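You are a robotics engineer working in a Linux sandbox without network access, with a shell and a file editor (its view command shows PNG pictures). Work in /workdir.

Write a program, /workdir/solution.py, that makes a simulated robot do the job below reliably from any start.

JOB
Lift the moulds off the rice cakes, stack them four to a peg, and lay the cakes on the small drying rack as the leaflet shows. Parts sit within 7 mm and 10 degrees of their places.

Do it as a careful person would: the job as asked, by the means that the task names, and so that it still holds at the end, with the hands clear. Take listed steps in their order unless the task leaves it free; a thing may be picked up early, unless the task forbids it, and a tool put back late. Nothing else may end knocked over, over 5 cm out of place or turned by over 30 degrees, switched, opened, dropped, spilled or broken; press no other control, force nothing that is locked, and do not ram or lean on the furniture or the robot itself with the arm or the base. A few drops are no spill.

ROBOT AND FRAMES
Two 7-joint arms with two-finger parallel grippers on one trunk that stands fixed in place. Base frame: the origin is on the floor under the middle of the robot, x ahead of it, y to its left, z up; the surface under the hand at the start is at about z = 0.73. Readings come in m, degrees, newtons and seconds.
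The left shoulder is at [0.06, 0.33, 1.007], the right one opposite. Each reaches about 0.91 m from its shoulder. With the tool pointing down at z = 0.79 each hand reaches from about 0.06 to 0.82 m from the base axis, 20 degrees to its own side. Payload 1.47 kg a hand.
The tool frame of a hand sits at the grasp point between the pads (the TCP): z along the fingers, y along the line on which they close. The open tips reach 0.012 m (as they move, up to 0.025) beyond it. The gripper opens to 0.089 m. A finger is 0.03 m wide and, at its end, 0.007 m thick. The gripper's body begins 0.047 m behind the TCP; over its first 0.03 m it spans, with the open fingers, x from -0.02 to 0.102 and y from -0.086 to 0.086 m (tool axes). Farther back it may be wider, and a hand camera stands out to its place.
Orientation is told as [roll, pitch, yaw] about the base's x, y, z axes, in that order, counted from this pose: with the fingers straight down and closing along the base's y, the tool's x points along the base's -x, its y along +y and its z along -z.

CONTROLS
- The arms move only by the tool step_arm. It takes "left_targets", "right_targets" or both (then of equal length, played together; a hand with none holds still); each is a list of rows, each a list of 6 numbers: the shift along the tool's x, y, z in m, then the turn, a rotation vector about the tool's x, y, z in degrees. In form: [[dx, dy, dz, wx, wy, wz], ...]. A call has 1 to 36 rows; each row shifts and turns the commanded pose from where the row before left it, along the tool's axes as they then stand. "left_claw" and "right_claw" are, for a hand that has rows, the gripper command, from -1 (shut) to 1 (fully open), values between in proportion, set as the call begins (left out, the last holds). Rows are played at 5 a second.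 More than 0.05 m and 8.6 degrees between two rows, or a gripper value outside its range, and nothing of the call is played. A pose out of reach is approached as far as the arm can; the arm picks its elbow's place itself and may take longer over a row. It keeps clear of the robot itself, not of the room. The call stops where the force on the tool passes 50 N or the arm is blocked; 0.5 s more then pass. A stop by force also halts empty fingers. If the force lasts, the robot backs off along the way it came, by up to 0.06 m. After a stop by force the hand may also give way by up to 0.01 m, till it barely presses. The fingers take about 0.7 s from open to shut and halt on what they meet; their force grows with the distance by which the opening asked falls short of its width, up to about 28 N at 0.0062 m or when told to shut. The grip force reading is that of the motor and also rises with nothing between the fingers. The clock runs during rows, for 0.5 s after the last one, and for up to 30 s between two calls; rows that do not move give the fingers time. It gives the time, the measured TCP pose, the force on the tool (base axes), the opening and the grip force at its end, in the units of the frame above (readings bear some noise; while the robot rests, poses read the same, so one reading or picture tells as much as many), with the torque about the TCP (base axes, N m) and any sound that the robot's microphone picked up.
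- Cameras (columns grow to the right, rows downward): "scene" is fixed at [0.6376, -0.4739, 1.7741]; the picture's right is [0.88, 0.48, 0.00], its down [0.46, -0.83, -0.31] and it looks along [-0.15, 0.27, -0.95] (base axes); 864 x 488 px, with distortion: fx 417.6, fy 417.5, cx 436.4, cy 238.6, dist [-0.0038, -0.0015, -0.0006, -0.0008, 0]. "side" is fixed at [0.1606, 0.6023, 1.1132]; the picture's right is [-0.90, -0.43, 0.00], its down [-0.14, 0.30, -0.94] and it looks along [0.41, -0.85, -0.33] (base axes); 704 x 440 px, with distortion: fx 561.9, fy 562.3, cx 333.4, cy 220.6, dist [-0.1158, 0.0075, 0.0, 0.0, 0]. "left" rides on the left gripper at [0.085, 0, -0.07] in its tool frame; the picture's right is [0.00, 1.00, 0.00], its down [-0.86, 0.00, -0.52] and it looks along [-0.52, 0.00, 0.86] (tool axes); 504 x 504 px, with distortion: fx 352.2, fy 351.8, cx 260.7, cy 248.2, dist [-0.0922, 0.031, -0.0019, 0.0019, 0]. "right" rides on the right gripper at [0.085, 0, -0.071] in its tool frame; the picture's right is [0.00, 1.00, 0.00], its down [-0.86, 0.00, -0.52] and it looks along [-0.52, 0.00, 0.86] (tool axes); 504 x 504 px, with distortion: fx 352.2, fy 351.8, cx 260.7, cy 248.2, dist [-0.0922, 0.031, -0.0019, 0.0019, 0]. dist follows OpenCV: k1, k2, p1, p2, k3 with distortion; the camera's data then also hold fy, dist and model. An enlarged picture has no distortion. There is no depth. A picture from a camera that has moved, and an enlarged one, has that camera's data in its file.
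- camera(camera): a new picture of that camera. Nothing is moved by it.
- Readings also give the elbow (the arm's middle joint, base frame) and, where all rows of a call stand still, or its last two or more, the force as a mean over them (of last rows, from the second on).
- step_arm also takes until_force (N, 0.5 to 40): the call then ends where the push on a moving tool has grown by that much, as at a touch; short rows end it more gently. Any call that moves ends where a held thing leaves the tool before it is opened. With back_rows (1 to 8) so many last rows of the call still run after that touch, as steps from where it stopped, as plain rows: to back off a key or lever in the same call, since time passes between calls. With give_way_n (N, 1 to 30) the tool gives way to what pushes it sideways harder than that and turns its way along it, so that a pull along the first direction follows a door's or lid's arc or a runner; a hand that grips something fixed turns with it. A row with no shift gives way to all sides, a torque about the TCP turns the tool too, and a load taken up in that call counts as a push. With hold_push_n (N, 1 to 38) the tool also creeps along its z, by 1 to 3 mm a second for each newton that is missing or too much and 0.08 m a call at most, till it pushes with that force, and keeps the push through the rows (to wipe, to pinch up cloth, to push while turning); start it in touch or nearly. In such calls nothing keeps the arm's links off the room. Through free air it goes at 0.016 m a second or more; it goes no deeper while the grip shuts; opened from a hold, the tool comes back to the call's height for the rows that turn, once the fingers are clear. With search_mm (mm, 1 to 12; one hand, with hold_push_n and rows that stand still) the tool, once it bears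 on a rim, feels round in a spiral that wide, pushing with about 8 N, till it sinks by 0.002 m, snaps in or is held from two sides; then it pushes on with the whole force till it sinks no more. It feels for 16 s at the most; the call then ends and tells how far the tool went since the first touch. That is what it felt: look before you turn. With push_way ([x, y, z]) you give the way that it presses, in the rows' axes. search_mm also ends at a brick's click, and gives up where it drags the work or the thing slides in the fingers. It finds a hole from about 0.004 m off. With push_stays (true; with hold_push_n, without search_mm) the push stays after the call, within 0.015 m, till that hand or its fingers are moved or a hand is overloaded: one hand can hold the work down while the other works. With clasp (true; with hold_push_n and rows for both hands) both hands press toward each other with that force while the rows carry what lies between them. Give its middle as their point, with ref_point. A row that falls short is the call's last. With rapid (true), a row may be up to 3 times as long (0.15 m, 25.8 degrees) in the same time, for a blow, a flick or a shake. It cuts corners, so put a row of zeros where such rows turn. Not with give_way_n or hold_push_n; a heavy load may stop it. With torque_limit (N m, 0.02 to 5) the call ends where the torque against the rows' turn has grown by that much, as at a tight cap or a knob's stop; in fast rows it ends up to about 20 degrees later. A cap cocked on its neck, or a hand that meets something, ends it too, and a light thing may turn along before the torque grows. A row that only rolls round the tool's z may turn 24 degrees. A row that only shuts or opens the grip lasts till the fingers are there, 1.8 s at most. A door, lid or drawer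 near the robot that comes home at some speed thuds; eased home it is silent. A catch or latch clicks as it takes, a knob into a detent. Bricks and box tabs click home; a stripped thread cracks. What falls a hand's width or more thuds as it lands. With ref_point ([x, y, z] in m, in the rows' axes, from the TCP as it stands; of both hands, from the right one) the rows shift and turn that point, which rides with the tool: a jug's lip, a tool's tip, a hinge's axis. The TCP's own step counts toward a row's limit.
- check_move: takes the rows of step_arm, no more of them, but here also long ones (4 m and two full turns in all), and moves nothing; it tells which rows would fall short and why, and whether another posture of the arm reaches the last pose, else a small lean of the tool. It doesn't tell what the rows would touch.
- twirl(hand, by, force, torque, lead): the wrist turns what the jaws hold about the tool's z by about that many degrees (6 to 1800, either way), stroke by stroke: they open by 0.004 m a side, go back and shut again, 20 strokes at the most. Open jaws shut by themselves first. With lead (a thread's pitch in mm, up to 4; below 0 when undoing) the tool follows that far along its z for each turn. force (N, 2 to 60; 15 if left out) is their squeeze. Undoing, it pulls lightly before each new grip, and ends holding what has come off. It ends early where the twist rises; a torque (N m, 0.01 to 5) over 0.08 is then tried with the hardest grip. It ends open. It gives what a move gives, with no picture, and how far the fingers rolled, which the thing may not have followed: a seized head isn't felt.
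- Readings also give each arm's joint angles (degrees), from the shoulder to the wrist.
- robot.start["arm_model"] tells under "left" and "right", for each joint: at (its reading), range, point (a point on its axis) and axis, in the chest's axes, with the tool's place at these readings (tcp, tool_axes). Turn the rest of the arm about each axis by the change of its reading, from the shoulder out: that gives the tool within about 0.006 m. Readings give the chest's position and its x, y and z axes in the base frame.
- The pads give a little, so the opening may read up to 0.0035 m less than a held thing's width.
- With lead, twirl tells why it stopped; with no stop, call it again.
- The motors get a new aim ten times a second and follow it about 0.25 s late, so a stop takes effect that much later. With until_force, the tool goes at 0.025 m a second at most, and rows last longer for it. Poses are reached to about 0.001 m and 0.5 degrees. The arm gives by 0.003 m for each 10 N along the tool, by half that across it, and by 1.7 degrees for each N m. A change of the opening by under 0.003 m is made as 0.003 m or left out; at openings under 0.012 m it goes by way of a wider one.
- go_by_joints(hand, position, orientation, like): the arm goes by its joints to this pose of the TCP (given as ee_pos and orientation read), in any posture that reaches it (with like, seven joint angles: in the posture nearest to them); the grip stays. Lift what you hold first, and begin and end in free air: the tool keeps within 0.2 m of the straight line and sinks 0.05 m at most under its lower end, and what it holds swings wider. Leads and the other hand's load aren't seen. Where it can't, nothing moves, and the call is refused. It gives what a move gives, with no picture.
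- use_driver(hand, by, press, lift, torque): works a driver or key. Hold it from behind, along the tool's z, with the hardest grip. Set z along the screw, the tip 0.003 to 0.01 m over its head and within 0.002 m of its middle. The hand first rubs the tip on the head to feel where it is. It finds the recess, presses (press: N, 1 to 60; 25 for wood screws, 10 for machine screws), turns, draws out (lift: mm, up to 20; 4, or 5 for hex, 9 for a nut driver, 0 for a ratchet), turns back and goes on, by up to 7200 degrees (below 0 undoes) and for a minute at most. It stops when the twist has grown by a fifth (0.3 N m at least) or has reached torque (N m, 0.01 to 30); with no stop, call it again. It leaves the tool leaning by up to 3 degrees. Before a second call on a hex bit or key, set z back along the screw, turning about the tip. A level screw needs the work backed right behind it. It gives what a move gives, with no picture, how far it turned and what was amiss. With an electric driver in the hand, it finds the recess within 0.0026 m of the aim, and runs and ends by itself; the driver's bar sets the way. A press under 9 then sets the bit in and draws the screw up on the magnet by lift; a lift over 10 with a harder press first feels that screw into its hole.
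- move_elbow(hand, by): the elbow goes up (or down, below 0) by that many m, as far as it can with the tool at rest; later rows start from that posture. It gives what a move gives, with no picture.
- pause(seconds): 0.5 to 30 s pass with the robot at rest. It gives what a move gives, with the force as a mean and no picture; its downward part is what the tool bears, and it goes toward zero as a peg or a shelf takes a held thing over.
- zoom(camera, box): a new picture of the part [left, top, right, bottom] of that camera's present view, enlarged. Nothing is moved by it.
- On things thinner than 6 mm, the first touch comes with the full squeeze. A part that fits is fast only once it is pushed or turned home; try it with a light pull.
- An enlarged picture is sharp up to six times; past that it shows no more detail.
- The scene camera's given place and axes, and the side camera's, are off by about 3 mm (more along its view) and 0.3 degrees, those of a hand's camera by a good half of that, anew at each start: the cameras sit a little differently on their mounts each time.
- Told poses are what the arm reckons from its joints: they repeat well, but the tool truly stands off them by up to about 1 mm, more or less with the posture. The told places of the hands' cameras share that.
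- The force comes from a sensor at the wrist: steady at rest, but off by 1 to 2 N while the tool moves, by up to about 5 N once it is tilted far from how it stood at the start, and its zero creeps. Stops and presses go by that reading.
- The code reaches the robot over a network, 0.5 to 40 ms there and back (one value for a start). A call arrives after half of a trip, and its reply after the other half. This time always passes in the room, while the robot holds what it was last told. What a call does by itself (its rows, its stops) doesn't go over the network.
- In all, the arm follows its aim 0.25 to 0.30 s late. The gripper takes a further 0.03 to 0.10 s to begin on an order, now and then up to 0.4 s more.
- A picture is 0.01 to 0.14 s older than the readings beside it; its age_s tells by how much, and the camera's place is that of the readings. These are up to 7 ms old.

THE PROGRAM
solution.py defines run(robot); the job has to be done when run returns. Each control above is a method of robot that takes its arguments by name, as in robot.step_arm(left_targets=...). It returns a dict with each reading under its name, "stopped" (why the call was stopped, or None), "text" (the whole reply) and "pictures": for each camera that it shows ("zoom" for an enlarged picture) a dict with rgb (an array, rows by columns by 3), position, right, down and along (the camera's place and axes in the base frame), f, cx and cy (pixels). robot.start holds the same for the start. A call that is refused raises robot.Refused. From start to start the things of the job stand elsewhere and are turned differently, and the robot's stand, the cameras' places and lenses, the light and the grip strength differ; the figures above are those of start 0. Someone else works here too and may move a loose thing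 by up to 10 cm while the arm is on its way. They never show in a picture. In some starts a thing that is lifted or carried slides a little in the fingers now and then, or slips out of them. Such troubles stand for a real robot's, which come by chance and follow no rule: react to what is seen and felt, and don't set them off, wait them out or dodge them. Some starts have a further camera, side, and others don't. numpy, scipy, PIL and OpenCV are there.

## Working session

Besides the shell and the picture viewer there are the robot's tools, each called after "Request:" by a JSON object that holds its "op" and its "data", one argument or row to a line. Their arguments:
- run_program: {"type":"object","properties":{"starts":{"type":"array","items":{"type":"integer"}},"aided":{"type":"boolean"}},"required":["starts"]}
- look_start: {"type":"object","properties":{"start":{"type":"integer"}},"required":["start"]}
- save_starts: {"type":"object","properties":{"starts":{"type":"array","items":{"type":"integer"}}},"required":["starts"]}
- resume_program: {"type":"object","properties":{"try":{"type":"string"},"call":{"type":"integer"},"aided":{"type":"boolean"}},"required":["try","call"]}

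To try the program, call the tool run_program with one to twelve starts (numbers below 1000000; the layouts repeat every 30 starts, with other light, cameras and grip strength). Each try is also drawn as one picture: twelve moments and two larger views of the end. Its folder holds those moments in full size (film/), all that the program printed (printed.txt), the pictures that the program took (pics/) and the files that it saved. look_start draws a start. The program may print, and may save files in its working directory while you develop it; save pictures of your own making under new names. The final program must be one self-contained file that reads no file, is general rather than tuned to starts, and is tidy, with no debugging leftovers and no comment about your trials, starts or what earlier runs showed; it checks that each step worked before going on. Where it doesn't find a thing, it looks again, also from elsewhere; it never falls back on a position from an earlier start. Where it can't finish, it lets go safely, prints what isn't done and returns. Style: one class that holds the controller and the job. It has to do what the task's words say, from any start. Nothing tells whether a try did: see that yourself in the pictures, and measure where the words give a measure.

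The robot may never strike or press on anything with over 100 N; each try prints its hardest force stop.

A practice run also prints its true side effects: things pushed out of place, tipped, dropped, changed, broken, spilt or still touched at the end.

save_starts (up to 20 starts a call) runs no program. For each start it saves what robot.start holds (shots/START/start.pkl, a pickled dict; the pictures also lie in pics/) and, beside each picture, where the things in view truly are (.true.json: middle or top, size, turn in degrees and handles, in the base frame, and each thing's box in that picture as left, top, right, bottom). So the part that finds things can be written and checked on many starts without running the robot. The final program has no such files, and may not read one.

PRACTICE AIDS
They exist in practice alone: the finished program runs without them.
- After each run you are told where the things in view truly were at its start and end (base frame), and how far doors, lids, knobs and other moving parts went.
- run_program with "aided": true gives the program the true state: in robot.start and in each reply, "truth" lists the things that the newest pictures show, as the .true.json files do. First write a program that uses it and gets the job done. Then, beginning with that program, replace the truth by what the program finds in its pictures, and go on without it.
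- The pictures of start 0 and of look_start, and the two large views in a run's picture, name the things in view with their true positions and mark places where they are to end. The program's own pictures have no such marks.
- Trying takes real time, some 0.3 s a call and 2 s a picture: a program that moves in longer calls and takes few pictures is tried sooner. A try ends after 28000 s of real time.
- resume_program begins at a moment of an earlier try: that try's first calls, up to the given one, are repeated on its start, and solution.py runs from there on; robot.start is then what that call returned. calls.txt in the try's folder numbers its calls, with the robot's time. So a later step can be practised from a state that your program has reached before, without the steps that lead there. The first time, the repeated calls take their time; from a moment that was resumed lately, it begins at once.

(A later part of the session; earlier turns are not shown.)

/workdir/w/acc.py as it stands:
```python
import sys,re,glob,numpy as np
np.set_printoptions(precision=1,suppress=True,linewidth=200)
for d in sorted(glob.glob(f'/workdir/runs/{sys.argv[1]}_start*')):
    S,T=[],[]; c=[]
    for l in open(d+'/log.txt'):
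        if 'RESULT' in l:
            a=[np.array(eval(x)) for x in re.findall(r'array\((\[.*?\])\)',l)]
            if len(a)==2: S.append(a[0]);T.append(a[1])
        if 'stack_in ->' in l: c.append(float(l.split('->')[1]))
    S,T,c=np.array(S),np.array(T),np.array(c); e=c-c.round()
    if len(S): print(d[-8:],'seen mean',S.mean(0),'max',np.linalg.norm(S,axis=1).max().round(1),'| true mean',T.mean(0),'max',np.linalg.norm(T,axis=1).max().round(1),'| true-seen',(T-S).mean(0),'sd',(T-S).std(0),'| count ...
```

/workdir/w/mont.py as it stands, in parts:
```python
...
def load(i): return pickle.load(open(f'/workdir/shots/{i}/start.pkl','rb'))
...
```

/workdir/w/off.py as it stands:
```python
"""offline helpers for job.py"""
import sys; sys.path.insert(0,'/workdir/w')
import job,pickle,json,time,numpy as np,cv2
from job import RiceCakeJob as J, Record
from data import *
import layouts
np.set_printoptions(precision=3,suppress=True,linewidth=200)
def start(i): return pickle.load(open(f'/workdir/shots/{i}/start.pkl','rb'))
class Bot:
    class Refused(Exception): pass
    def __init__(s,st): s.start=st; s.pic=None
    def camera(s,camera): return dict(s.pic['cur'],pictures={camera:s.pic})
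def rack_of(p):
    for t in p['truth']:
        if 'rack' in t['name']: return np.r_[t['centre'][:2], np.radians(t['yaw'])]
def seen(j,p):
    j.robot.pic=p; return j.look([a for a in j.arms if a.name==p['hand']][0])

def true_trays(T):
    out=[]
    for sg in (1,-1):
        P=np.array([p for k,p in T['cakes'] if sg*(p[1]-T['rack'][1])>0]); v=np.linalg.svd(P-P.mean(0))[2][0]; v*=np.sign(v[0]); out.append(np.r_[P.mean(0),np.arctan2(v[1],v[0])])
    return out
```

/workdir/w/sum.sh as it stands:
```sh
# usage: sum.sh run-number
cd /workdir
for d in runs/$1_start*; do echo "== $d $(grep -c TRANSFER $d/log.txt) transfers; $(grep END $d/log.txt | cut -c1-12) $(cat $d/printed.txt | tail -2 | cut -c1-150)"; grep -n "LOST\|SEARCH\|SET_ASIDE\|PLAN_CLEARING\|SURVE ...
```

Request:
{"op": "run_program", "data": {
  "starts": [17,18,19,20,21,22,23,24],
  "aided": true
}}

```text
start 17: the program ran to its end; ended at 755 s after 434 calls; force stops 0; side effects: none; picture: runs/014_start17/film.png
truly, at the start (base frame, m): small drying rack middle [0.545, -0.159, 0.776], turned -86.0 degrees; white rice cake middle [0.453, 0.2, 0.742], turned -94.0 degrees; pink rice cake middle [0.446, 0.114, 0.742], turned -27.0 degrees; black rice cake middle [0.538, 0.193, 0.742], turned 40.0 degrees; deep ring mould middle [0.538, 0.193, 0.74], turned -94.0 degrees; white rice cake middle [0.532, 0.107, 0.742], turned 107.0 degrees; deep ring mould middle [0.532, 0.107, 0.74], turned -94.0 degrees; pink rice cake middle [0.624, 0.187, 0.742], turned 174.0 degrees; deep ring mould middle [0.624, 0.187, 0.74], turned -94.0 degrees; black rice cake middle [0.618, 0.101, 0.742], turned -119.0 degrees; deep ring mould middle [0.618, 0.101, 0.74], turned -94.0 degrees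; pink rice cake middle [0.475, -0.444, 0.742], turned -55.0 degrees; white rice cake middle [0.464, -0.53, 0.742], turned 12.0 degrees; white rice cake middle [0.56, -0.455, 0.742], turned 79.0 degrees; deep ring mould middle [0.56, -0.455, 0.74], turned -97.0 degrees; black rice cake middle [0.55, -0.54, 0.742], turned 146.0 degrees
truly, at the end (base frame, m): small drying rack middle [0.545, -0.159, 0.776], turned -86.0 degrees; white rice cake middle [0.45, -0.273, 0.753], turned -87.0 degrees; pink rice cake middle [0.514, -0.199, 0.753], turned -30.0 degrees; black rice cake middle [0.573, -0.052, 0.753], turned 42.0 degrees; deep ring mould middle [0.661, -0.221, 0.771], turned -94.0 degrees; white rice cake middle [0.439, -0.133, 0.753], turned 143.0 degrees; deep ring mould middle [0.66, -0.221, 0.786], turned -96.0 degrees; pink rice cake middle [0.504, -0.058, 0.753], turned 176.0 degrees; deep ring mould middle [0.65, -0.082, 0.801], turned -93.0 degrees; black rice cake middle [0.578, -0.121, 0.753], turned -168.0 degrees; deep ring mould middle [0.651, -0.081, 0.756], turned -94.0 degrees; pink rice cake middle [0.508, -0.129, 0.753], turned -53.0 degrees; white rice cake middle [0.435, -0.063, 0.753], turned -24.0 degrees; white rice cake middle [0.445, -0.204, 0.753], turned 119.0 degrees; deep ring mould middle [0.65, -0.083, 0.786], turned -97.0 degrees; black rice cake middle [0.583, -0.193, 0.753], turned 110.0 degrees
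All moulds are stacked and all cakes laid out.

start 18: the program ran to its end; ended at 734 s after 422 calls; force stops 0; side effects: none; picture: runs/014_start18/film.png
truly, at the start (base frame, m): small drying rack middle [0.545, -0.223, 0.776], turned -85.0 degrees; white rice cake middle [0.434, 0.182, 0.742], turned -104.0 degrees; pink rice cake middle [0.412, 0.099, 0.742], turned -37.0 degrees; black rice cake middle [0.517, 0.161, 0.742], turned 30.0 degrees; deep ring mould middle [0.517, 0.161, 0.74], turned -104.0 degrees; white rice cake middle [0.496, 0.077, 0.742], turned 97.0 degrees; deep ring mould middle [0.496, 0.077, 0.74], turned -104.0 degrees; pink rice cake middle [0.6, 0.139, 0.742], turned 164.0 degrees; deep ring mould middle [0.6, 0.139, 0.74], turned -104.0 degrees; black rice cake middle [0.579, 0.056, 0.742], turned -129.0 degrees; deep ring mould middle [0.579, 0.056, 0.74], turned -104.0 degrees; pink rice cake middle [0.427, -0.532, 0.742], turned -36.0 degrees; white rice cake middle [0.445, -0.616, 0.742], turned 31.0 degrees; white rice cake middle [0.511, -0.514, 0.742], turned 98.0 degrees; deep ring mould middle [0.511, -0.514, 0.74], turned -78.0 degrees; black rice cake middle [0.529, -0.598, 0.742], turned 165.0 degrees
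truly, at the end (base frame, m): small drying rack middle [0.545, -0.223, 0.776], turned -85.0 degrees; white rice cake middle [0.44, -0.196, 0.753], turned -107.0 degrees; pink rice cake middle [0.509, -0.189, 0.753], turned -34.0 degrees; black rice cake middle [0.57, -0.115, 0.753], turned -10.0 degrees; deep ring mould middle [0.649, -0.144, 0.786], turned -104.0 degrees; white rice cake middle [0.451, -0.335, 0.753], turned 75.0 degrees; deep ring mould middle [0.661, -0.282, 0.786], turned -105.0 degrees; pink rice cake middle [0.502, -0.121, 0.753], turned -170.0 degrees; deep ring mould middle [0.649, -0.143, 0.756], turned -105.0 degrees; black rice cake middle [0.575, -0.185, 0.753], turned -129.0 degrees; deep ring mould middle [0.662, -0.283, 0.771], turned -110.0 degrees; pink rice cake middle [0.52, -0.329, 0.753], turned -32.0 degrees; white rice cake middle [0.433, -0.127, 0.753], turned -17.0 degrees; white rice cake middle [0.446, -0.267, 0.753], turned 122.0 degrees; deep ring mould middle [0.65, -0.144, 0.801], turned -76.0 degrees; black rice cake middle [0.582, -0.253, 0.753], turned 166.0 degrees
All moulds are stacked and all cakes laid out.

start 19: the program ran to its end; ended at 714 s after 422 calls; force stops 0; side effects: none; picture: runs/014_start19/film.png
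truly, at the start (base frame, m): small drying rack middle [0.404, -0.238, 0.776], turned -92.0 degrees; white rice cake middle [0.346, 0.114, 0.742], turned -93.0 degrees; pink rice cake middle [0.341, 0.028, 0.742], turned -26.0 degrees; black rice cake middle [0.432, 0.109, 0.742], turned 41.0 degrees; deep ring mould middle [0.432, 0.109, 0.74], turned -93.0 degrees; white rice cake middle [0.427, 0.023, 0.742], turned 108.0 degrees; deep ring mould middle [0.427, 0.023, 0.74], turned -93.0 degrees; pink rice cake middle [0.518, 0.104, 0.742], turned 175.0 degrees; deep ring mould middle [0.518, 0.104, 0.74], turned -93.0 degrees; black rice cake middle [0.513, 0.018, 0.742], turned -118.0 degrees; deep ring mould middle [0.513, 0.018, 0.74], turned -93.0 degrees; pink rice cake middle [0.317, -0.506, 0.742], turned -49.0 degrees; white rice cake middle [0.315, -0.592, 0.742], turned 18.0 degrees; white rice cake middle [0.403, -0.508, 0.742], turned 85.0 degrees; deep ring mould middle [0.403, -0.508, 0.74], turned -91.0 degrees; black rice cake middle [0.401, -0.594, 0.742], turned 152.0 degrees
truly, at the end (base frame, m): small drying rack middle [0.404, -0.238, 0.776], turned -92.0 degrees; white rice cake middle [0.307, -0.13, 0.753], turned -43.0 degrees; pink rice cake middle [0.377, -0.132, 0.753], turned -16.0 degrees; black rice cake middle [0.444, -0.136, 0.753], turned 41.0 degrees; deep ring mould middle [0.517, -0.172, 0.801], turned -95.0 degrees; white rice cake middle [0.298, -0.339, 0.753], turned 160.0 degrees; deep ring mould middle [0.517, -0.172, 0.786], turned -96.0 degrees; pink rice cake middle [0.372, -0.202, 0.753], turned 177.0 degrees; deep ring mould middle [0.511, -0.313, 0.756], turned -96.0 degrees; black rice cake middle [0.441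, -0.205, 0.753], turned -122.0 degrees; deep ring mould middle [0.517, -0.172, 0.771], turned -82.0 degrees; pink rice cake middle [0.37, -0.272, 0.753], turned -49.0 degrees; white rice cake middle [0.303, -0.199, 0.753], turned 39.0 degrees; white rice cake middle [0.302, -0.27, 0.753], turned 58.0 degrees; deep ring mould middle [0.512, -0.313, 0.801], turned -92.0 degrees; black rice cake middle [0.436, -0.345, 0.753], turned 137.0 degrees
All moulds are stacked and all cakes laid out.

start 20: the program ran to its end; ended at 765 s after 448 calls; force stops 0; side effects: none; picture: runs/014_start20/film.png
truly, at the start (base frame, m): small drying rack middle [0.446, -0.154, 0.776], turned 91.0 degrees; white rice cake middle [0.377, 0.237, 0.742], turned -95.0 degrees; pink rice cake middle [0.37, 0.151, 0.742], turned -28.0 degrees; black rice cake middle [0.463, 0.23, 0.742], turned 39.0 degrees; deep ring mould middle [0.463, 0.23, 0.74], turned -95.0 degrees; white rice cake middle [0.456, 0.144, 0.742], turned 106.0 degrees; deep ring mould middle [0.456, 0.144, 0.74], turned -95.0 degrees; pink rice cake middle [0.549, 0.223, 0.742], turned 173.0 degrees; deep ring mould middle [0.549, 0.223, 0.74], turned -95.0 degrees; black rice cake middle [0.542, 0.137, 0.742], turned -120.0 degrees; deep ring mould middle [0.542, 0.137, 0.74], turned -95.0 degrees; pink rice cake middle [0.382, -0.425, 0.742], turned -45.0 degrees; white rice cake middle [0.386, -0.511, 0.742], turned 22.0 degrees; white rice cake middle [0.468, -0.421, 0.742], turned 89.0 degrees; deep ring mould middle [0.468, -0.421, 0.74], turned -87.0 degrees; black rice cake middle [0.472, -0.507, 0.742], turned 156.0 degrees
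truly, at the end (base frame, m): small drying rack middle [0.446, -0.154, 0.776], turned 91.0 degrees; white rice cake middle [0.548, -0.047, 0.753], turned -95.0 degrees; pink rice cake middle [0.48, -0.118, 0.753], turned -29.0 degrees; black rice cake middle [0.414, -0.259, 0.753], turned 39.0 degrees; deep ring mould middle [0.336, -0.086, 0.801], turned -92.0 degrees; white rice cake middle [0.55, -0.116, 0.753], turned 140.0 degrees; deep ring mould middle [0.338, -0.226, 0.771], turned -94.0 degrees; pink rice cake middle [0.482, -0.188, 0.753], turned 173.0 degrees; deep ring mould middle [0.337, -0.227, 0.801], turned -93.0 degrees; black rice cake middle [0.411, -0.12, 0.753], turned -127.0 degrees; deep ring mould middle [0.337, -0.227, 0.756], turned -96.0 degrees; pink rice cake middle [0.482, -0.259, 0.753], turned -43.0 degrees; white rice cake middle [0.552, -0.256, 0.753], turned 22.0 degrees; white rice cake middle [0.552, -0.186, 0.753], turned 140.0 degrees; deep ring mould middle [0.334, -0.087, 0.786], turned -86.0 degrees; black rice cake middle [0.41, -0.19, 0.753], turned 126.0 degrees
All moulds are stacked and all cakes laid out.

start 21: the program ran to its end; ended at 736 s after 421 calls; force stops 0; side effects: none; picture: runs/014_start21/film.png
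truly, at the start (base frame, m): small drying rack middle [0.39, -0.22, 0.776], turned -175.0 degrees; white rice cake middle [0.426, 0.169, 0.742], turned -84.0 degrees; pink rice cake middle [0.435, 0.084, 0.742], turned -17.0 degrees; black rice cake middle [0.511, 0.179, 0.742], turned 50.0 degrees; deep ring mould middle [0.511, 0.179, 0.74], turned -84.0 degrees; white rice cake middle [0.52, 0.093, 0.742], turned 117.0 degrees; deep ring mould middle [0.52, 0.093, 0.74], turned -84.0 degrees; pink rice cake middle [0.597, 0.188, 0.742], turned -176.0 degrees; deep ring mould middle [0.597, 0.188, 0.74], turned -84.0 degrees; black rice cake middle [0.606, 0.103, 0.742], turned -109.0 degrees; deep ring mould middle [0.606, 0.103, 0.74], turned -84.0 degrees; pink rice cake middle [0.3, -0.492, 0.742], turned -48.0 degrees; white rice cake middle [0.3, -0.578, 0.742], turned 19.0 degrees; white rice cake middle [0.386, -0.492, 0.742], turned 86.0 degrees; deep ring mould middle [0.386, -0.492, 0.74], turned -90.0 degrees; black rice cake middle [0.386, -0.578, 0.742], turned 153.0 degrees
truly, at the end (base frame, m): small drying rack middle [0.39, -0.22, 0.776], turned -175.0 degrees; white rice cake middle [0.415, -0.112, 0.753], turned -59.0 degrees; pink rice cake middle [0.352, -0.191, 0.753], turned -17.0 degrees; black rice cake middle [0.288, -0.265, 0.753], turned 45.0 degrees; deep ring mould middle [0.331, -0.336, 0.771], turned -82.0 degrees; white rice cake middle [0.346, -0.12, 0.753], turned 117.0 degrees; deep ring mould middle [0.331, -0.336, 0.786], turned -84.0 degrees; pink rice cake middle [0.492, -0.177, 0.753], turned -151.0 degrees; deep ring mould middle [0.47, -0.323, 0.801], turned -82.0 degrees; black rice cake middle [0.499, -0.245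, 0.753], turned 164.0 degrees; deep ring mould middle [0.471, -0.323, 0.786], turned -84.0 degrees; pink rice cake middle [0.283, -0.197, 0.753], turned -59.0 degrees; white rice cake middle [0.277, -0.126, 0.753], turned 70.0 degrees; white rice cake middle [0.487, -0.108, 0.753], turned 86.0 degrees; deep ring mould middle [0.331, -0.338, 0.801], turned -88.0 degrees; black rice cake middle [0.359, -0.259, 0.753], turned 152.0 degrees
All moulds are stacked and all cakes laid out.

start 22: the program ran to its end; ended at 1281 s after 742 calls; force stops 0; side effects: pressed on store with the arm or base; picture: runs/014_start22/film.png
truly, at the start (base frame, m): small drying rack middle [0.444, -0.115, 0.776], turned -86.0 degrees; white rice cake middle [0.334, 0.265, 0.742], turned -82.0 degrees; pink rice cake middle [0.346, 0.179, 0.742], turned -15.0 degrees; black rice cake middle [0.42, 0.276, 0.742], turned 52.0 degrees; deep ring mould middle [0.42, 0.276, 0.74], turned -82.0 degrees; white rice cake middle [0.431, 0.191, 0.742], turned 119.0 degrees; deep ring mould middle [0.431, 0.191, 0.74], turned -82.0 degrees; pink rice cake middle [0.505, 0.288, 0.742], turned -174.0 degrees; deep ring mould middle [0.505, 0.288, 0.74], turned -82.0 degrees; black rice cake middle [0.517, 0.203, 0.742], turned -107.0 degrees; deep ring mould middle [0.517, 0.203, 0.74], turned -82.0 degrees; pink rice cake middle [0.32, -0.429, 0.742], turned -53.0 degrees; white rice cake middle [0.313, -0.515, 0.742], turned 14.0 degrees; white rice cake middle [0.406, -0.436, 0.742], turned 81.0 degrees; deep ring mould middle [0.406, -0.436, 0.74], turned -95.0 degrees; black rice cake middle [0.399, -0.522, 0.742], turned 148.0 degrees
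truly, at the end (base frame, m): small drying rack middle [0.444, -0.115, 0.776], turned -86.0 degrees; white rice cake middle [0.342, -0.158, 0.753], turned -73.0 degrees; pink rice cake middle [0.407, -0.082, 0.753], turned 5.0 degrees; black rice cake middle [0.479, -0.15, 0.753], turned 57.0 degrees; deep ring mould middle [0.551, -0.039, 0.771], turned -81.0 degrees; white rice cake middle [0.432, 0.191, 0.742], turned 119.0 degrees; deep ring mould middle [0.432, 0.191, 0.74], turned -82.0 degrees; pink rice cake middle [0.411, -0.154, 0.753], turned -170.0 degrees; deep ring mould middle [0.559, -0.177, 0.756], turned -84.0 degrees; black rice cake middle [0.471, -0.012, 0.753], turned -108.0 degrees; deep ring mould middle [0.55, -0.039, 0.756], turned -82.0 degrees; pink rice cake middle [0.416, -0.221, 0.753], turned -53.0 degrees; white rice cake middle [0.34, -0.09, 0.753], turned -6.0 degrees; white rice cake middle [0.406, -0.436, 0.742], turned 81.0 degrees; deep ring mould middle [0.406, -0.436, 0.74], turned -95.0 degrees; black rice cake middle [0.476, -0.083, 0.753], turned 150.0 degrees
Not in place: 4 mould, 1 black, 1 pink, 2 white

start 23: the program ran to its end; ended at 734 s after 422 calls; force stops 0; side effects: none; picture: runs/014_start23/film.png
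truly, at the start (base frame, m): small drying rack middle [0.429, -0.163, 0.776], turned -93.0 degrees; white rice cake middle [0.31, 0.19, 0.742], turned -86.0 degrees; pink rice cake middle [0.315, 0.104, 0.742], turned -19.0 degrees; black rice cake middle [0.396, 0.196, 0.742], turned 48.0 degrees; deep ring mould middle [0.396, 0.196, 0.74], turned -86.0 degrees; white rice cake middle [0.401, 0.11, 0.742], turned 115.0 degrees; deep ring mould middle [0.401, 0.11, 0.74], turned -86.0 degrees; pink rice cake middle [0.482, 0.201, 0.742], turned -178.0 degrees; deep ring mould middle [0.482, 0.201, 0.74], turned -86.0 degrees; black rice cake middle [0.487, 0.115, 0.742], turned -111.0 degrees; deep ring mould middle [0.487, 0.115, 0.74], turned -86.0 degrees; pink rice cake middle [0.358, -0.438, 0.742], turned -57.0 degrees; white rice cake middle [0.345, -0.523, 0.742], turned 10.0 degrees; white rice cake middle [0.443, -0.452, 0.742], turned 77.0 degrees; deep ring mould middle [0.443, -0.452, 0.74], turned -99.0 degrees; black rice cake middle [0.43, -0.537, 0.742], turned 144.0 degrees
truly, at the end (base frame, m): small drying rack middle [0.429, -0.163, 0.776], turned -93.0 degrees; white rice cake middle [0.325, -0.191, 0.753], turned -85.0 degrees; pink rice cake middle [0.402, -0.056, 0.753], turned 5.0 degrees; black rice cake middle [0.469, -0.06, 0.753], turned 47.0 degrees; deep ring mould middle [0.543, -0.1, 0.771], turned -81.0 degrees; white rice cake middle [0.33, -0.051, 0.753], turned 54.0 degrees; deep ring mould middle [0.544, -0.1, 0.801], turned -84.0 degrees; pink rice cake middle [0.398, -0.126, 0.753], turned -175.0 degrees; deep ring mould middle [0.536, -0.24, 0.756], turned -91.0 degrees; black rice cake middle [0.461, -0.198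, 0.753], turned -110.0 degrees; deep ring mould middle [0.544, -0.1, 0.756], turned -78.0 degrees; pink rice cake middle [0.391, -0.195, 0.753], turned -60.0 degrees; white rice cake middle [0.319, -0.261, 0.753], turned -24.0 degrees; white rice cake middle [0.325, -0.122, 0.753], turned 50.0 degrees; deep ring mould middle [0.534, -0.24, 0.786], turned -101.0 degrees; black rice cake middle [0.465, -0.13, 0.753], turned 118.0 degrees
All moulds are stacked and all cakes laid out.

start 24: the program ran to its end; ended at 735 s after 418 calls; force stops 0; side effects: none; picture: runs/014_start24/film.png
truly, at the start (base frame, m): small drying rack middle [0.479, -0.206, 0.776], turned -87.0 degrees; white rice cake middle [0.406, 0.144, 0.742], turned -80.0 degrees; pink rice cake middle [0.421, 0.06, 0.742], turned -13.0 degrees; black rice cake middle [0.49, 0.16, 0.742], turned 54.0 degrees; deep ring mould middle [0.49, 0.16, 0.74], turned -80.0 degrees; white rice cake middle [0.506, 0.075, 0.742], turned 121.0 degrees; deep ring mould middle [0.506, 0.075, 0.74], turned -80.0 degrees; pink rice cake middle [0.575, 0.175, 0.742], turned -172.0 degrees; deep ring mould middle [0.575, 0.175, 0.74], turned -80.0 degrees; black rice cake middle [0.59, 0.09, 0.742], turned -105.0 degrees; deep ring mould middle [0.59, 0.09, 0.74], turned -80.0 degrees; pink rice cake middle [0.377, -0.511, 0.742], turned -53.0 degrees; white rice cake middle [0.368, -0.596, 0.742], turned 14.0 degrees; white rice cake middle [0.462, -0.519, 0.742], turned 81.0 degrees; deep ring mould middle [0.462, -0.519, 0.74], turned -95.0 degrees; black rice cake middle [0.454, -0.605, 0.742], turned 148.0 degrees
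truly, at the end (base frame, m): small drying rack middle [0.479, -0.206, 0.776], turned -87.0 degrees; white rice cake middle [0.378, -0.246, 0.753], turned -74.0 degrees; pink rice cake middle [0.45, -0.314, 0.753], turned -5.0 degrees; black rice cake middle [0.519, -0.31, 0.753], turned 105.0 degrees; deep ring mould middle [0.592, -0.272, 0.771], turned -77.0 degrees; white rice cake middle [0.372, -0.176, 0.753], turned 90.0 degrees; deep ring mould middle [0.592, -0.271, 0.801], turned -78.0 degrees; pink rice cake middle [0.441, -0.103, 0.753], turned -173.0 degrees; deep ring mould middle [0.592, -0.271, 0.756], turned -94.0 degrees; black rice cake middle [0.51, -0.099, 0.753], turned -109.0 degrees; deep ring mould middle [0.585, -0.132, 0.756], turned -76.0 degrees; pink rice cake middle [0.442, -0.172, 0.753], turned -53.0 degrees; white rice cake middle [0.379, -0.317, 0.753], turned -26.0 degrees; white rice cake middle [0.37, -0.105, 0.753], turned 43.0 degrees; deep ring mould middle [0.587, -0.131, 0.786], turned -95.0 degrees; black rice cake middle [0.515, -0.241, 0.753], turned 112.0 degrees
All moulds are stacked and all cakes laid out.
```

```bash
cd /workdir; sh w/sum.sh 014 8; python3 w/acc.py 014
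```

```text
== runs/014_start17 20 transfers; END 754.7 [( All moulds are stacked and all cakes laid out.
== runs/014_start18 21 transfers; END 734.3 [( All moulds are stacked and all cakes laid out.
382:    mv r 429.2 held thing
384:LOST black
385:  deliver -> False 
387:SEARCH ('black',)
427:  approach -> False 
428:  pick -> False 
429:SURVEY (array([ 0.427, -0.531]),)
== runs/014_start19 20 transfers; END 714.5 [( All moulds are stacked and all cakes laid out.
== runs/014_start20 20 transfers; END 764.7 [( All moulds are stacked and all cakes laid out.
== runs/014_start21 20 transfers; END 736.4 [( All moulds are stacked and all cakes laid out.
== runs/014_start22 40 transfers; END 1280.5 [ Not in place: 4 mould, 1 black, 1 pink, 2 white
46:  approach -> False 
47:  pick -> False 
48:SURVEY (array([ 0.494, -0.445]),)
57:SEARCH ('mould',)
61:SURVEY (array([ 0.408, -0.485]),)
69:SURVEY (array([ 0.444, -0.117]),)
77:SURVEY (array([0.426, 0.234]),)
117:  approach -> False 
== runs/014_start23 20 transfers; END 734.2 [( All moulds are stacked and all cakes laid out.
== runs/014_start24 20 transfers; END 735.5 [( All moulds are stacked and all cakes laid out.
_start17 seen mean [0.5 0.4] max 2.5 | true mean [1.5 0.8] max 3.1 | true-seen [1.  0.4] sd [0.6 0.6] | count err -0.18 0.21 n10
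_start18 seen mean [-0.7 -0.1] max 1.5 | true mean [-1.   0.5] max 2.6 | true-seen [-0.2  0.7] sd [0.6 0.7] | count err -0.15 0.11 n10
_start19 seen mean [0.1 1.5] max 2.7 | true mean [0.3 2.1] max 3.8 | true-seen [0.2 0.6] sd [0.5 0.7] | count err -0.22 0.06 n10
_start20 seen mean [ 0.4 -0.1] max 2.2 | true mean [ 0.3 -0.1] max 2.1 | true-seen [-0.2 -0. ] sd [0.6 0.8] | count err -0.21 0.08 n10
_start21 seen mean [-0.7  0. ] max 2.6 | true mean [-0.3  0.9] max 2.3 | true-seen [0.4 0.8] sd [1.  0.6] | count err -0.14 0.15 n10
_start22 seen mean [0.1 0.9] max 2.4 | true mean [ 1.9 -0.4] max 5.3 | true-seen [ 1.8 -1.4] sd [1.3 1. ] | count err 0.00 0.18 n16
_start23 seen mean [-0.9 -0.9] max 3.5 | true mean [-1.  -0.1] max 2.3 | true-seen [-0.   0.8] sd [0.9 0.9] | count err -0.13 0.09 n10
_start24 seen mean [-0.9 -0.4] max 2.9 | true mean [0.1 0.1] max 2.2 | true-seen [1.  0.5] sd [1.2 1.1] | count err -0.14 0.04 n10
```

View /workdir/runs/014_start22/film.png

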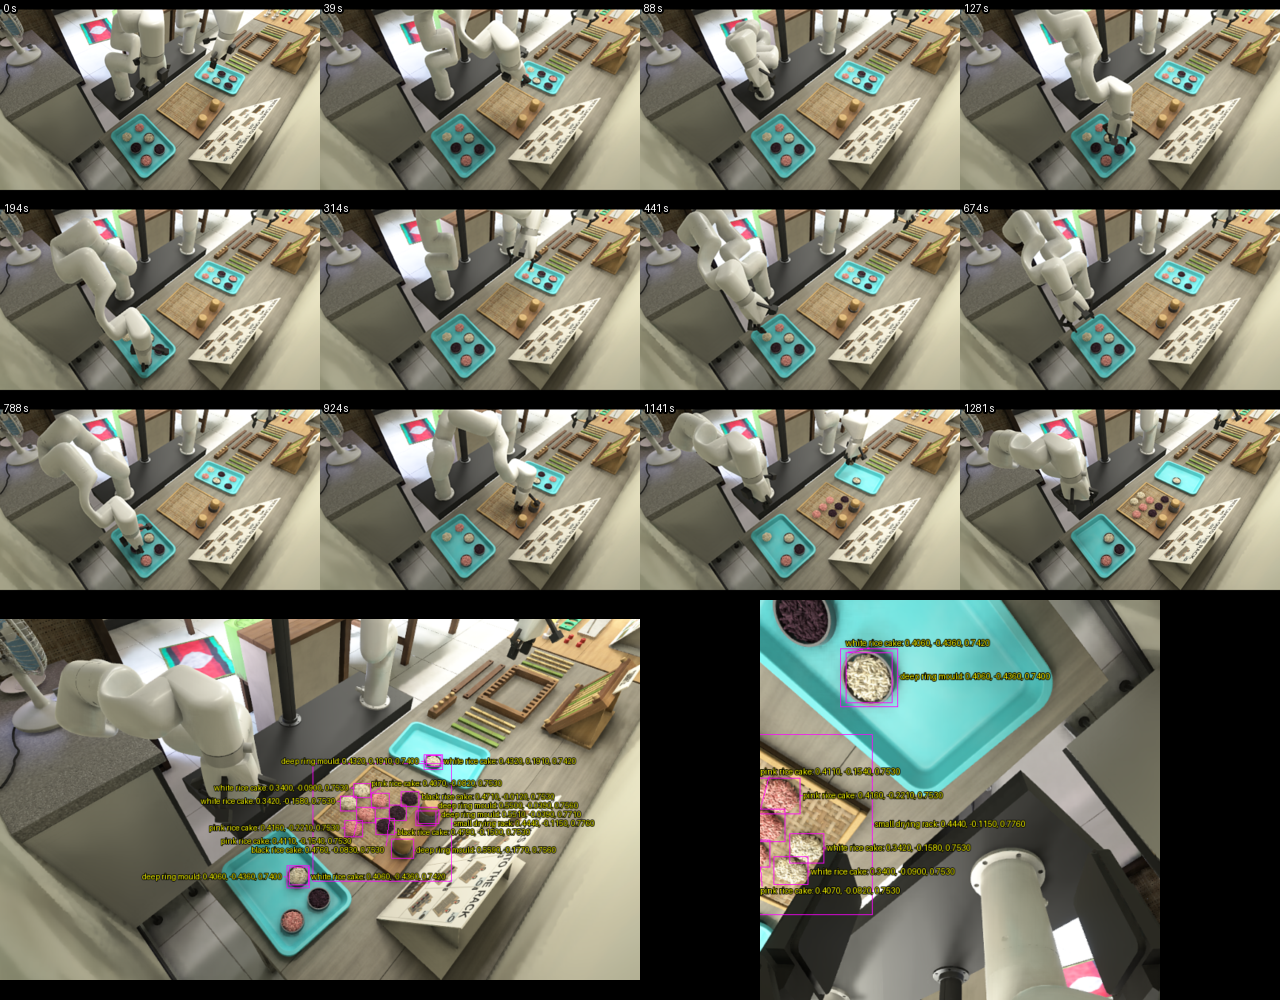

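```bash
cd /workdir; sed -n 1,135p runs/014_start22/log.txt | cut -c1-230
```

```text
    outline [ 0.41  -0.48  -0.079] fit 0.71
    outline [0.435 0.22  0.131] fit 0.62
    outline [ 0.455 -0.122  4.782] fit 0.70
    outline [ 0.454 -0.122  4.769] fit 0.70
  find_layout True [ 0.454 -0.122  4.769] [array([0.435, 0.22 , 0.131]), array([ 0.41 , -0.48 , -0.079])]
    mv l t=3.1 [ 0.471  0.254  0.941 43.68  24.   ] ok err[-0.1  0.6  0.4] F[0.1, -0.5, 0.0] w0.0889 g0.0 J[   5    4   -4  115   17   78 -142] {'opening': 0.089}  
  look 1 look_over left
    outline [0.427 0.232 0.131] fit 0.73
    mv l t=6.4 [  0.419   0.245   0.86  120.078   0.   ] ok err[ 0.1  0.  -0.3] F[0.2, -0.2, 0.2] w0.0889 g0.1 J[  3 -10  11 147   3  43 -49] {'opening': 0.089}  
  look 2 look_over left
    mv l t=11.6 [  0.431   0.218   0.86  285.078   0.   ] ok err[-0.3 -0.   0.4] F[0.1, -0.3, 0.2] w0.0889 g0.1 J[ -8  -7  25 143   4  43 119] {'opening': 0.089}  
  look 3 look_over left
  calibrate -> [-1.3  1.4 -1.5 -1.3 -1.2 -1.5] 
    outline [0.426 0.234 0.131] fit 0.78
    parts + pink[0.346 0.179] black[0.518 0.202] black[0.42  0.276] pink[0.506 0.288] white[0.434 0.193] white[0.335 0.264] mould[0.432 0.19 ] mould[0.517 0.202] mould[0.42  0.276] mould[0.505 0.287] 
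  survey_tray -> True 
    mv l t=19.5 [  0.45    0.584   1.01  285.078   0.   ] ok err[ 0.5 -0.1  0.6] F[0.3, -0.5, 0.1] w0.0889 g0.0 J[-28  -2  -5 112   0  70  72] {'opening': None}  
  raise_elbow -> None 
    mv r t=22.9 [ 0.449 -0.451  0.941 36.829 24.   ] ok err[-0.3  0.2  0.4] F[-0.9, 0.3, -0.1] w0.0889 g0.1 J[-34   3  27 118 -18  78 142] {'opening': 0.089}  
  look 4 look_over right
    outline [ 0.45  -0.524  1.492] fit 0.54
    mv r t=26.4 [  0.442  -0.512   0.86  123.576   0.   ] ok err[-0.3 -0.1 -0.1] F[-0.3, 0.1, 0.0] w0.0889 g0.0 J[-36   0  10 136   0  44  31] {'opening': 0.089}  
  look 5 look_over right
    mv r t=31.2 [  0.451  -0.539   0.86  273.576   0.   ] ok err[-0.2  0.6  0.8] F[-0.1, 0.2, 0.1] w0.0889 g0.0 J[ -37    4    9  132   -1   45 -121] {'opening': 0.089}  
  look 6 look_over right
  calibrate -> [ 1.6  0.3  2.5 -1.2 -3.  -1.9] 
    outline [ 0.446 -0.524  1.492] fit 0.55
    parts + pink[ 0.487 -0.532] black[ 0.399 -0.524] black[ 0.495 -0.444] pink[ 0.317 -0.43 ] white[ 0.31  -0.518] mould[ 0.486 -0.532] mould[ 0.399 -0.525] mould[ 0.493 -0.444] 
    parts + white[ 0.406 -0.435] mould[ 0.406 -0.436] - mould[ 0.486 -0.532]
    parts + mould[ 0.487 -0.53 ] 
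  survey_tray -> True 
SURVEY_RACK ()
    mv r t=38.7 [  0.458  -0.171   1.031 275.375  24.   ] ok err[-0.8  0.8 -0.2] F[-0.4, 0.1, -0.1] w0.0889 g0.1 J[-19 -14  26 122  32  73 -99] {'opening': 0.089}  
  look 7 look_over right
    outline [ 0.446 -0.114  4.782] fit 0.54
    outline [ 0.445 -0.114  4.782] fit 0.49
    parts  - black[ 0.495 -0.439]
  survey_rack -> True 
TRANSFER mould [ 0.494 -0.443] right cost 1.1 pose [  0.493  -0.444   0.758 217.943   4.   ] slot [0.07 0.11] t=38.7
    mv r t=44.4 [  0.493  -0.444   0.86  217.943   4.   ] ok err[-0.6 -0.  -0.1] F[-0.2, 0.1, 0.1] w0.0709 g0.0 J[-38   4  22 133   3  42 -56] {'opening': 0.071}  
  look 8 approach right
    parts + black[ 0.493 -0.445] 
    mv r t=49.1 [  0.494  -0.446   0.784 217.943   4.   ] ok err[-0.4  0.4  0. ] F[-0.2, 0.3, 0.0] w0.0709 g0.0 J[-39  14  23 135  -5  30 -51] {'guard': 3.0, 'step': 0.012}  
  look 9 approach right
    parts  - mould[ 0.494 -0.445]
  approach -> False 
  pick -> False 
SURVEY (array([ 0.494, -0.445]),)
    mv r t=50.9 [  0.494  -0.446   0.86  217.943   4.   ] ok err[-0.9  0.6  0.4] F[-0.1, 0.1, 0.1] w0.0709 g0.1 J[-41   3  25 133   2  42 -56] {}  
    mv r t=53.0 [  0.397  -0.527   0.941 183.34   24.   ] ok err[-0.7  0.8  0.7] F[0.0, 0.0, 0.1] w0.0889 g0.1 J[-46 -26  10 152  32  39 -62] {'opening': 0.089}  
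  look 10 look_over right
    outline [ 0.406 -0.484 -0.079] fit 0.44
    outline [ 0.408 -0.485 -0.079] fit 0.48
    parts + pink[ 0.489 -0.527] black[ 0.401 -0.525] black[ 0.496 -0.442] white[ 0.407 -0.439] mould[ 0.401 -0.524] mould[ 0.495 -0.443] mould[ 0.408 -0.436] 
  survey_tray -> True 
  survey -> None 
SEARCH ('mould',)
    mv r t=56.4 [  0.348  -0.527   0.941 179.726  24.   ] ok err[-0.5  0.3  0.7] F[0.1, 0.2, 0.4] w0.0889 g0.1 J[-50 -36   9 159  32  43 -63] {'opening': 0.089}  
  look 11 look_over right
    parts + mould[ 0.49  -0.531] - mould[ 0.401 -0.524]
SURVEY (array([ 0.408, -0.485]),)
    mv r t=58.8 [  0.36   -0.496   0.941 193.519  24.   ] ok err[-0.5  0.4  1.1] F[0.1, 0.3, 0.0] w0.0889 g0.0 J[-45 -35   6 158  32  46 -72] {'opening': 0.089}  
  look 12 look_over right
    outline [ 0.404 -0.485 -0.079] fit 0.43
    outline [ 0.402 -0.485 -0.079] fit 0.44
    parts + mould[ 0.402 -0.525] - white[ 0.409 -0.44 ] mould[ 0.409 -0.436]
  survey_tray -> True 
  survey -> None 
SURVEY (array([ 0.444, -0.117]),)
SURVEY_RACK ()
    mv r t=63.5 [  0.396  -0.129   1.031 194.06   24.   ] ok err[-0.6  1.2  0.3] F[-0.1, 0.1, 0.0] w0.0889 g0.1 J[-29 -57  48 142  46  62 -17] {'opening': 0.089}  
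  look 13 look_over right
    outline [ 0.448 -0.121  4.782] fit 0.52
    outline [ 0.446 -0.12   4.773] fit 0.49
  survey_rack -> True 
  survey -> None 
SURVEY (array([0.426, 0.234]),)
  raise_elbow -> None 
    mv r t=70.2 [  0.378   0.224   0.941 192.028  24.   ] ok err[-0.9 -0.4  0.2] F[0.0, 0.1, 0.1] w0.0889 g0.0 J[ 28  32  48  93 -52  60  82] {'opening': 0.089}  
  look 14 look_over right
    outline [0.422 0.234 0.157] fit 0.50
    outline [0.424 0.235 0.131] fit 0.55
    parts  - white[0.431 0.189]
  survey_tray -> True 
  survey -> None 
  raise_elbow -> None 
    mv r t=76.2 [  0.589  -0.003   0.865 225.438   0.   ] ok err[ 1.  -0.3  0.3] F[-0.2, 0.2, -0.4] w0.0889 g0.0 J[ 10  39  29  84 -20  62  -2] {'opening': 0.089}  
  look 15 look_over right
    weave fit 0.68 shift [-3.9 -2.3] 0.0
  stack_in -> 0 
  count_moulds -> None [0, 0]
    mv r t=78.5 [  0.594  -0.144   0.865 226.44    0.   ] ok err[-0.   0.4  0.7] F[-0.4, 0.2, -0.1] w0.0889 g0.0 J[ -6  27  29 102 -16  55 -17] {'opening': 0.089}  
  look 16 look_over right
    weave fit 0.70 shift [-0.2  3. ] 0.0
  stack_in -> 0 
  count_moulds -> None [0, 0]
    mv r t=82.7 [  0.194  -0.507   0.941 206.488  24.   ] ok err[0.2 0.6 0. ] F[0.0, 0.2, -0.2] w0.0889 g0.0 J[-48 -58 -26 164   3  70 -90] {'opening': 0.089}  
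  look 17 look_over right
    mv r t=85.4 [  0.229  -0.098   0.941 157.409  24.   ] SHORT err[ -23.6 -287.6   -0.4] F[-0.1, -0.2, 0.1] w0.0889 g0.1 J[ -41 -106  -11  179    8   91  -50] {'opening': 0.089}  [('right hand out of reach, approached as far as t
  raise_elbow -> None 
    mv r t=87.0 [  0.229  -0.098   0.941 157.409  24.   ] SHORT err[ -23.7 -287.6   -0.2] F[0.2, -0.1, 0.0] w0.0889 g0.1 J[ -41 -105  -11  179    8   91  -51] {'opening': 0.089}  [('right hand out of reach, approached as far as th
  raise_elbow -> None 
    mv r t=88.5 [  0.229  -0.098   0.941 157.409  24.   ] SHORT err[ -23.7 -287.6   -0.1] F[0.0, 0.0, -0.1] w0.0889 g0.0 J[ -41 -105  -11  179    8   91  -51] {'opening': 0.089}  [('right hand out of reach, approached as far as th
  raise_elbow -> None 
  look 18 look_over right
    parts + white[ 0.412 -0.44 ] mould[ 0.412 -0.438] 
  search -> None 
TRANSFER mould [0.42  0.276] right cost 1.2 pose [  0.419   0.275   0.758 231.828   4.   ] slot [-0.07  0.11] t=89.4
    mv r t=92.9 [  0.419   0.275   0.86  231.828   4.   ] SHORT err[-169.5 -523.    65.1] F[-0.2, -0.1, -0.4] w0.0709 g0.1 J[-10 -98  31 178  40  83 -29] {'opening': 0.071}  [('right hand out of reach, approached as far as the arm
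  raise_elbow -> None 
    mv r t=98.2 [  0.419   0.275   0.86  231.828   4.   ] ok err[ 1.6 -0.3 -1.2] F[-0.4, 0.1, -0.2] w0.0709 g0.1 J[ 46  55  26  58 -23  68  17] {'opening': 0.071}  
  look 19 approach right
    parts + white[0.432 0.192] - mould[0.505 0.288]
    mv r t=103.0 [  0.419   0.275   0.785 231.828   4.   ] ok err[ 1.8 -0.8 -0.3] F[-0.3, 0.1, -0.1] w0.0709 g0.0 J[ 46  59  24  62 -24  59  18] {'guard': 3.0, 'step': 0.012}  
  look 20 approach right
    parts  - mould[0.422 0.275]
  approach -> False 
  pick -> False 
SURVEY (array([0.422, 0.275]),)
    mv r t=104.8 [  0.419   0.275   0.86  231.828   4.   ] ok err[ 1.  -0.7 -0.2] F[-0.1, 0.3, -0.2] w0.0709 g0.1 J[ 46  54  25  59 -22  67  17] {}  
    mv r t=106.6 [  0.392   0.197   0.941 229.718  24.   ] ok err[ 0.8 -0.3 -1. ] F[0.1, 0.2, -0.2] w0.0889 g0.0 J[ 32  18  28 109 -22  33  24] {'opening': 0.089}  
  look 21 look_over right
    outline [0.424 0.231 0.131] fit 0.51
    outline [0.425 0.23  0.131] fit 0.54
    parts + mould[0.422 0.277] mould[0.509 0.29 ] 
  survey_tray -> True 
  survey -> None 
  PICK err planned [-0.3  0.2] final [ 1.5 -0.7]
TRANSFER mould [0.509 0.29 ] right cost 11.0 pose [  0.506   0.286   0.76  234.089  16.   ] slot [0.07 0.11] t=106.6
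    mv r t=111.0 [  0.506   0.286   0.86  234.089  16.   ] ok err[ 1.3 -0.6 -0.8] F[-0.3, 0.2, -0.1] w0.0709 g0.0 J[ 42  58  24  54 -24  55  10] {'opening': 0.071}  
  look 22 approach right
    parts  - mould[0.509 0.29 ]
  approach -> False 
  pick -> False 
SURVEY (array([0.509, 0.29 ]),)
```

```bash
cd /workdir/w; cat u10.py; cat mm.py; python3 u10.py /workdir/runs/014_start22 4 9 20 22; python3 - <<'E'
import pickle
for n in ('004_look_over','009_approach','020_approach'):
    p=pickle.load(open(f'/workdir/runs/014_start22/{n}.pkl','rb')); print(p['state']['casts'])
E
```

```text
from off import *
import glob
d,i=sys.argv[1],int(sys.argv[1].split('start')[1]); ims=[]
for p in run_pics('/workdir/runs/'+d):
    if int(p['file'].split('/')[-1][:3]) not in map(int,sys.argv[2:]): continue
    j=J(Bot(start(i%30))); vars(j).update(p['state']); v=seen(j,p); j.hide_held(v); T=j.tints(v); print(j.casts)
    for q in j.parts:
        if j.in_plain_sight(v,q):
            name='dyed' if q.kind in('black','pink') else q.kind
            s,se=j.outline_steps(v,T[name],q.shape,q.place[None],q.base)
            top=j.at_height(q.place+np.array([.005,.01,.015])[:,None,None]*j.CIRCLE,q.base+.018)
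            print(q.kind,q.place,np.percentile(s[se],25).round(2),s[se].mean().round(2),se.mean().round(2),j.cake_kind(v,q.place,q.base),[np.median(j.sample(v,x,top)).round(2) for x in(v.light,v.warm,v.purple)])
    ims+=[p['rgb'][...,::-1],cv2.cvtColor((T['dyed']*255*(.3+.7*v.free)).astype(np.uint8),cv2.COLOR_GRAY2BGR)]
cv2.imwrite('/tmp/a.png',np.hstack(ims))
import sys,cv2,numpy as np
# usage: mm.py out cols scale files...
out,cols,sc=sys.argv[1],int(sys.argv[2]),float(sys.argv[3])
ims=[]
for f in sys.argv[4:]:
    m=cv2.imread(f); m=cv2.resize(m,None,fx=sc,fy=sc,interpolation=cv2.INTER_AREA if sc<1 else cv2.INTER_CUBIC); cv2.putText(m,f.split('/')[-1][:-4],(4,14),0,.5,(0,255,255),1); ims.append(m)
H=max(m.shape[0] for m in ims);W=max(m.shape[1] for m in ims)
o=np.zeros((H*((len(ims)+cols-1)//cols),W*cols,3),np.uint8)
for k,m in enumerate(ims): o[k//cols*H:k//cols*H+m.shape[0],k%cols*W:k%cols*W+m.shape[1]]=m
cv2.imwrite(out,o)
{'scene': [0.12617036636918783, -0.1263134729862213], 'left': [0.13536304637789726, -0.10973798006772995]}
{'scene': [0.12617036636918783, -0.1263134729862213], 'left': [0.13536304637789726, -0.10973798006772995], 'right': [0.16107323423027992, -0.14313370257616043]}
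{'scene': [0.12617036636918783, -0.1263134729862213], 'left': [0.13536304637789726, -0.10973798006772995], 'right': [0.14086734067648649, -0.10786122351884841]}Traceback (most recent call last):
  File "/workdir/w/u10.py", line 14, in <module>
    cv2.imwrite('/tmp/a.png',np.hstack(ims))
                             ~~~~~~~~~^^^^^
    return _nx.concatenate(arrs, 1, dtype=dtype, casting=casting)
           ~~~~~~~~~~~~~~~^^^^^^^^^^^^^^^^^^^^^^^^^^^^^^^^^^^^^^^
ValueError: need at least one array to concatenate
```

```bash
cd /workdir/w; sed -i "s/(T\['dyed'\]\*255/(T[os.environ.get('T','dyed')]*255/; s/^import glob/import glob,os/; s/cv2.imwrite('\/tmp\/a.png',np.hstack(ims))/cv2.imwrite('\/tmp\/a.png',np.vstack([np.hstack(ims[0::2]),np.hstack(ims[1::2])]))/" u10.py; T=mould python3 u10.py 014_start22 4 9 20 22
```

```text
{'scene': [0.12617036636918783, -0.1263134729862213], 'left': [0.13536304637789726, -0.10973798006772995]}
{'scene': [0.12617036636918783, -0.1263134729862213], 'left': [0.13536304637789726, -0.10973798006772995], 'right': [0.16107323423027992, -0.14313370257616043]}
mould [ 0.494 -0.445] -0.66 -0.14 1.0 black [np.float32(3.73), np.float32(0.04), np.float32(0.56)]
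black [ 0.493 -0.445] 0.41 0.59 1.0 black [np.float32(3.71), np.float32(0.04), np.float32(0.56)]
{'scene': [0.12617036636918783, -0.1263134729862213], 'left': [0.13536304637789726, -0.10973798006772995], 'right': [0.14086734067648649, -0.10786122351884841]}
black [0.419 0.276] 0.33 0.54 1.0 black [np.float32(3.76), np.float32(0.06), np.float32(0.51)]
pink [0.506 0.286] -0.09 0.36 0.77 pink [np.float32(5.51), np.float32(-0.03), np.float32(0.14)]
mould [0.422 0.275] -0.57 -0.05 1.0 black [np.float32(3.8), np.float32(0.06), np.float32(0.53)]
{'scene': [0.12617036636918783, -0.1263134729862213], 'left': [0.13536304637789726, -0.10973798006772995], 'right': [0.14609377022832631, -0.10782115709036588]}
pink [0.506 0.286] 0.36 0.51 1.0 pink [np.float32(5.17), np.float32(0.24), np.float32(0.34)]
mould [0.432 0.19 ] -0.47 0.06 1.0 white [np.float32(5.38), np.float32(-0.01), np.float32(0.0)]
white [0.437 0.193] -0.11 0.11 1.0 white [np.float32(5.35), np.float32(0.0), np.float32(-0.0)]
mould [0.509 0.29 ] -0.41 -0.03 1.0 pink [np.float32(5.22), np.float32(0.2), np.float32(0.3)]
```

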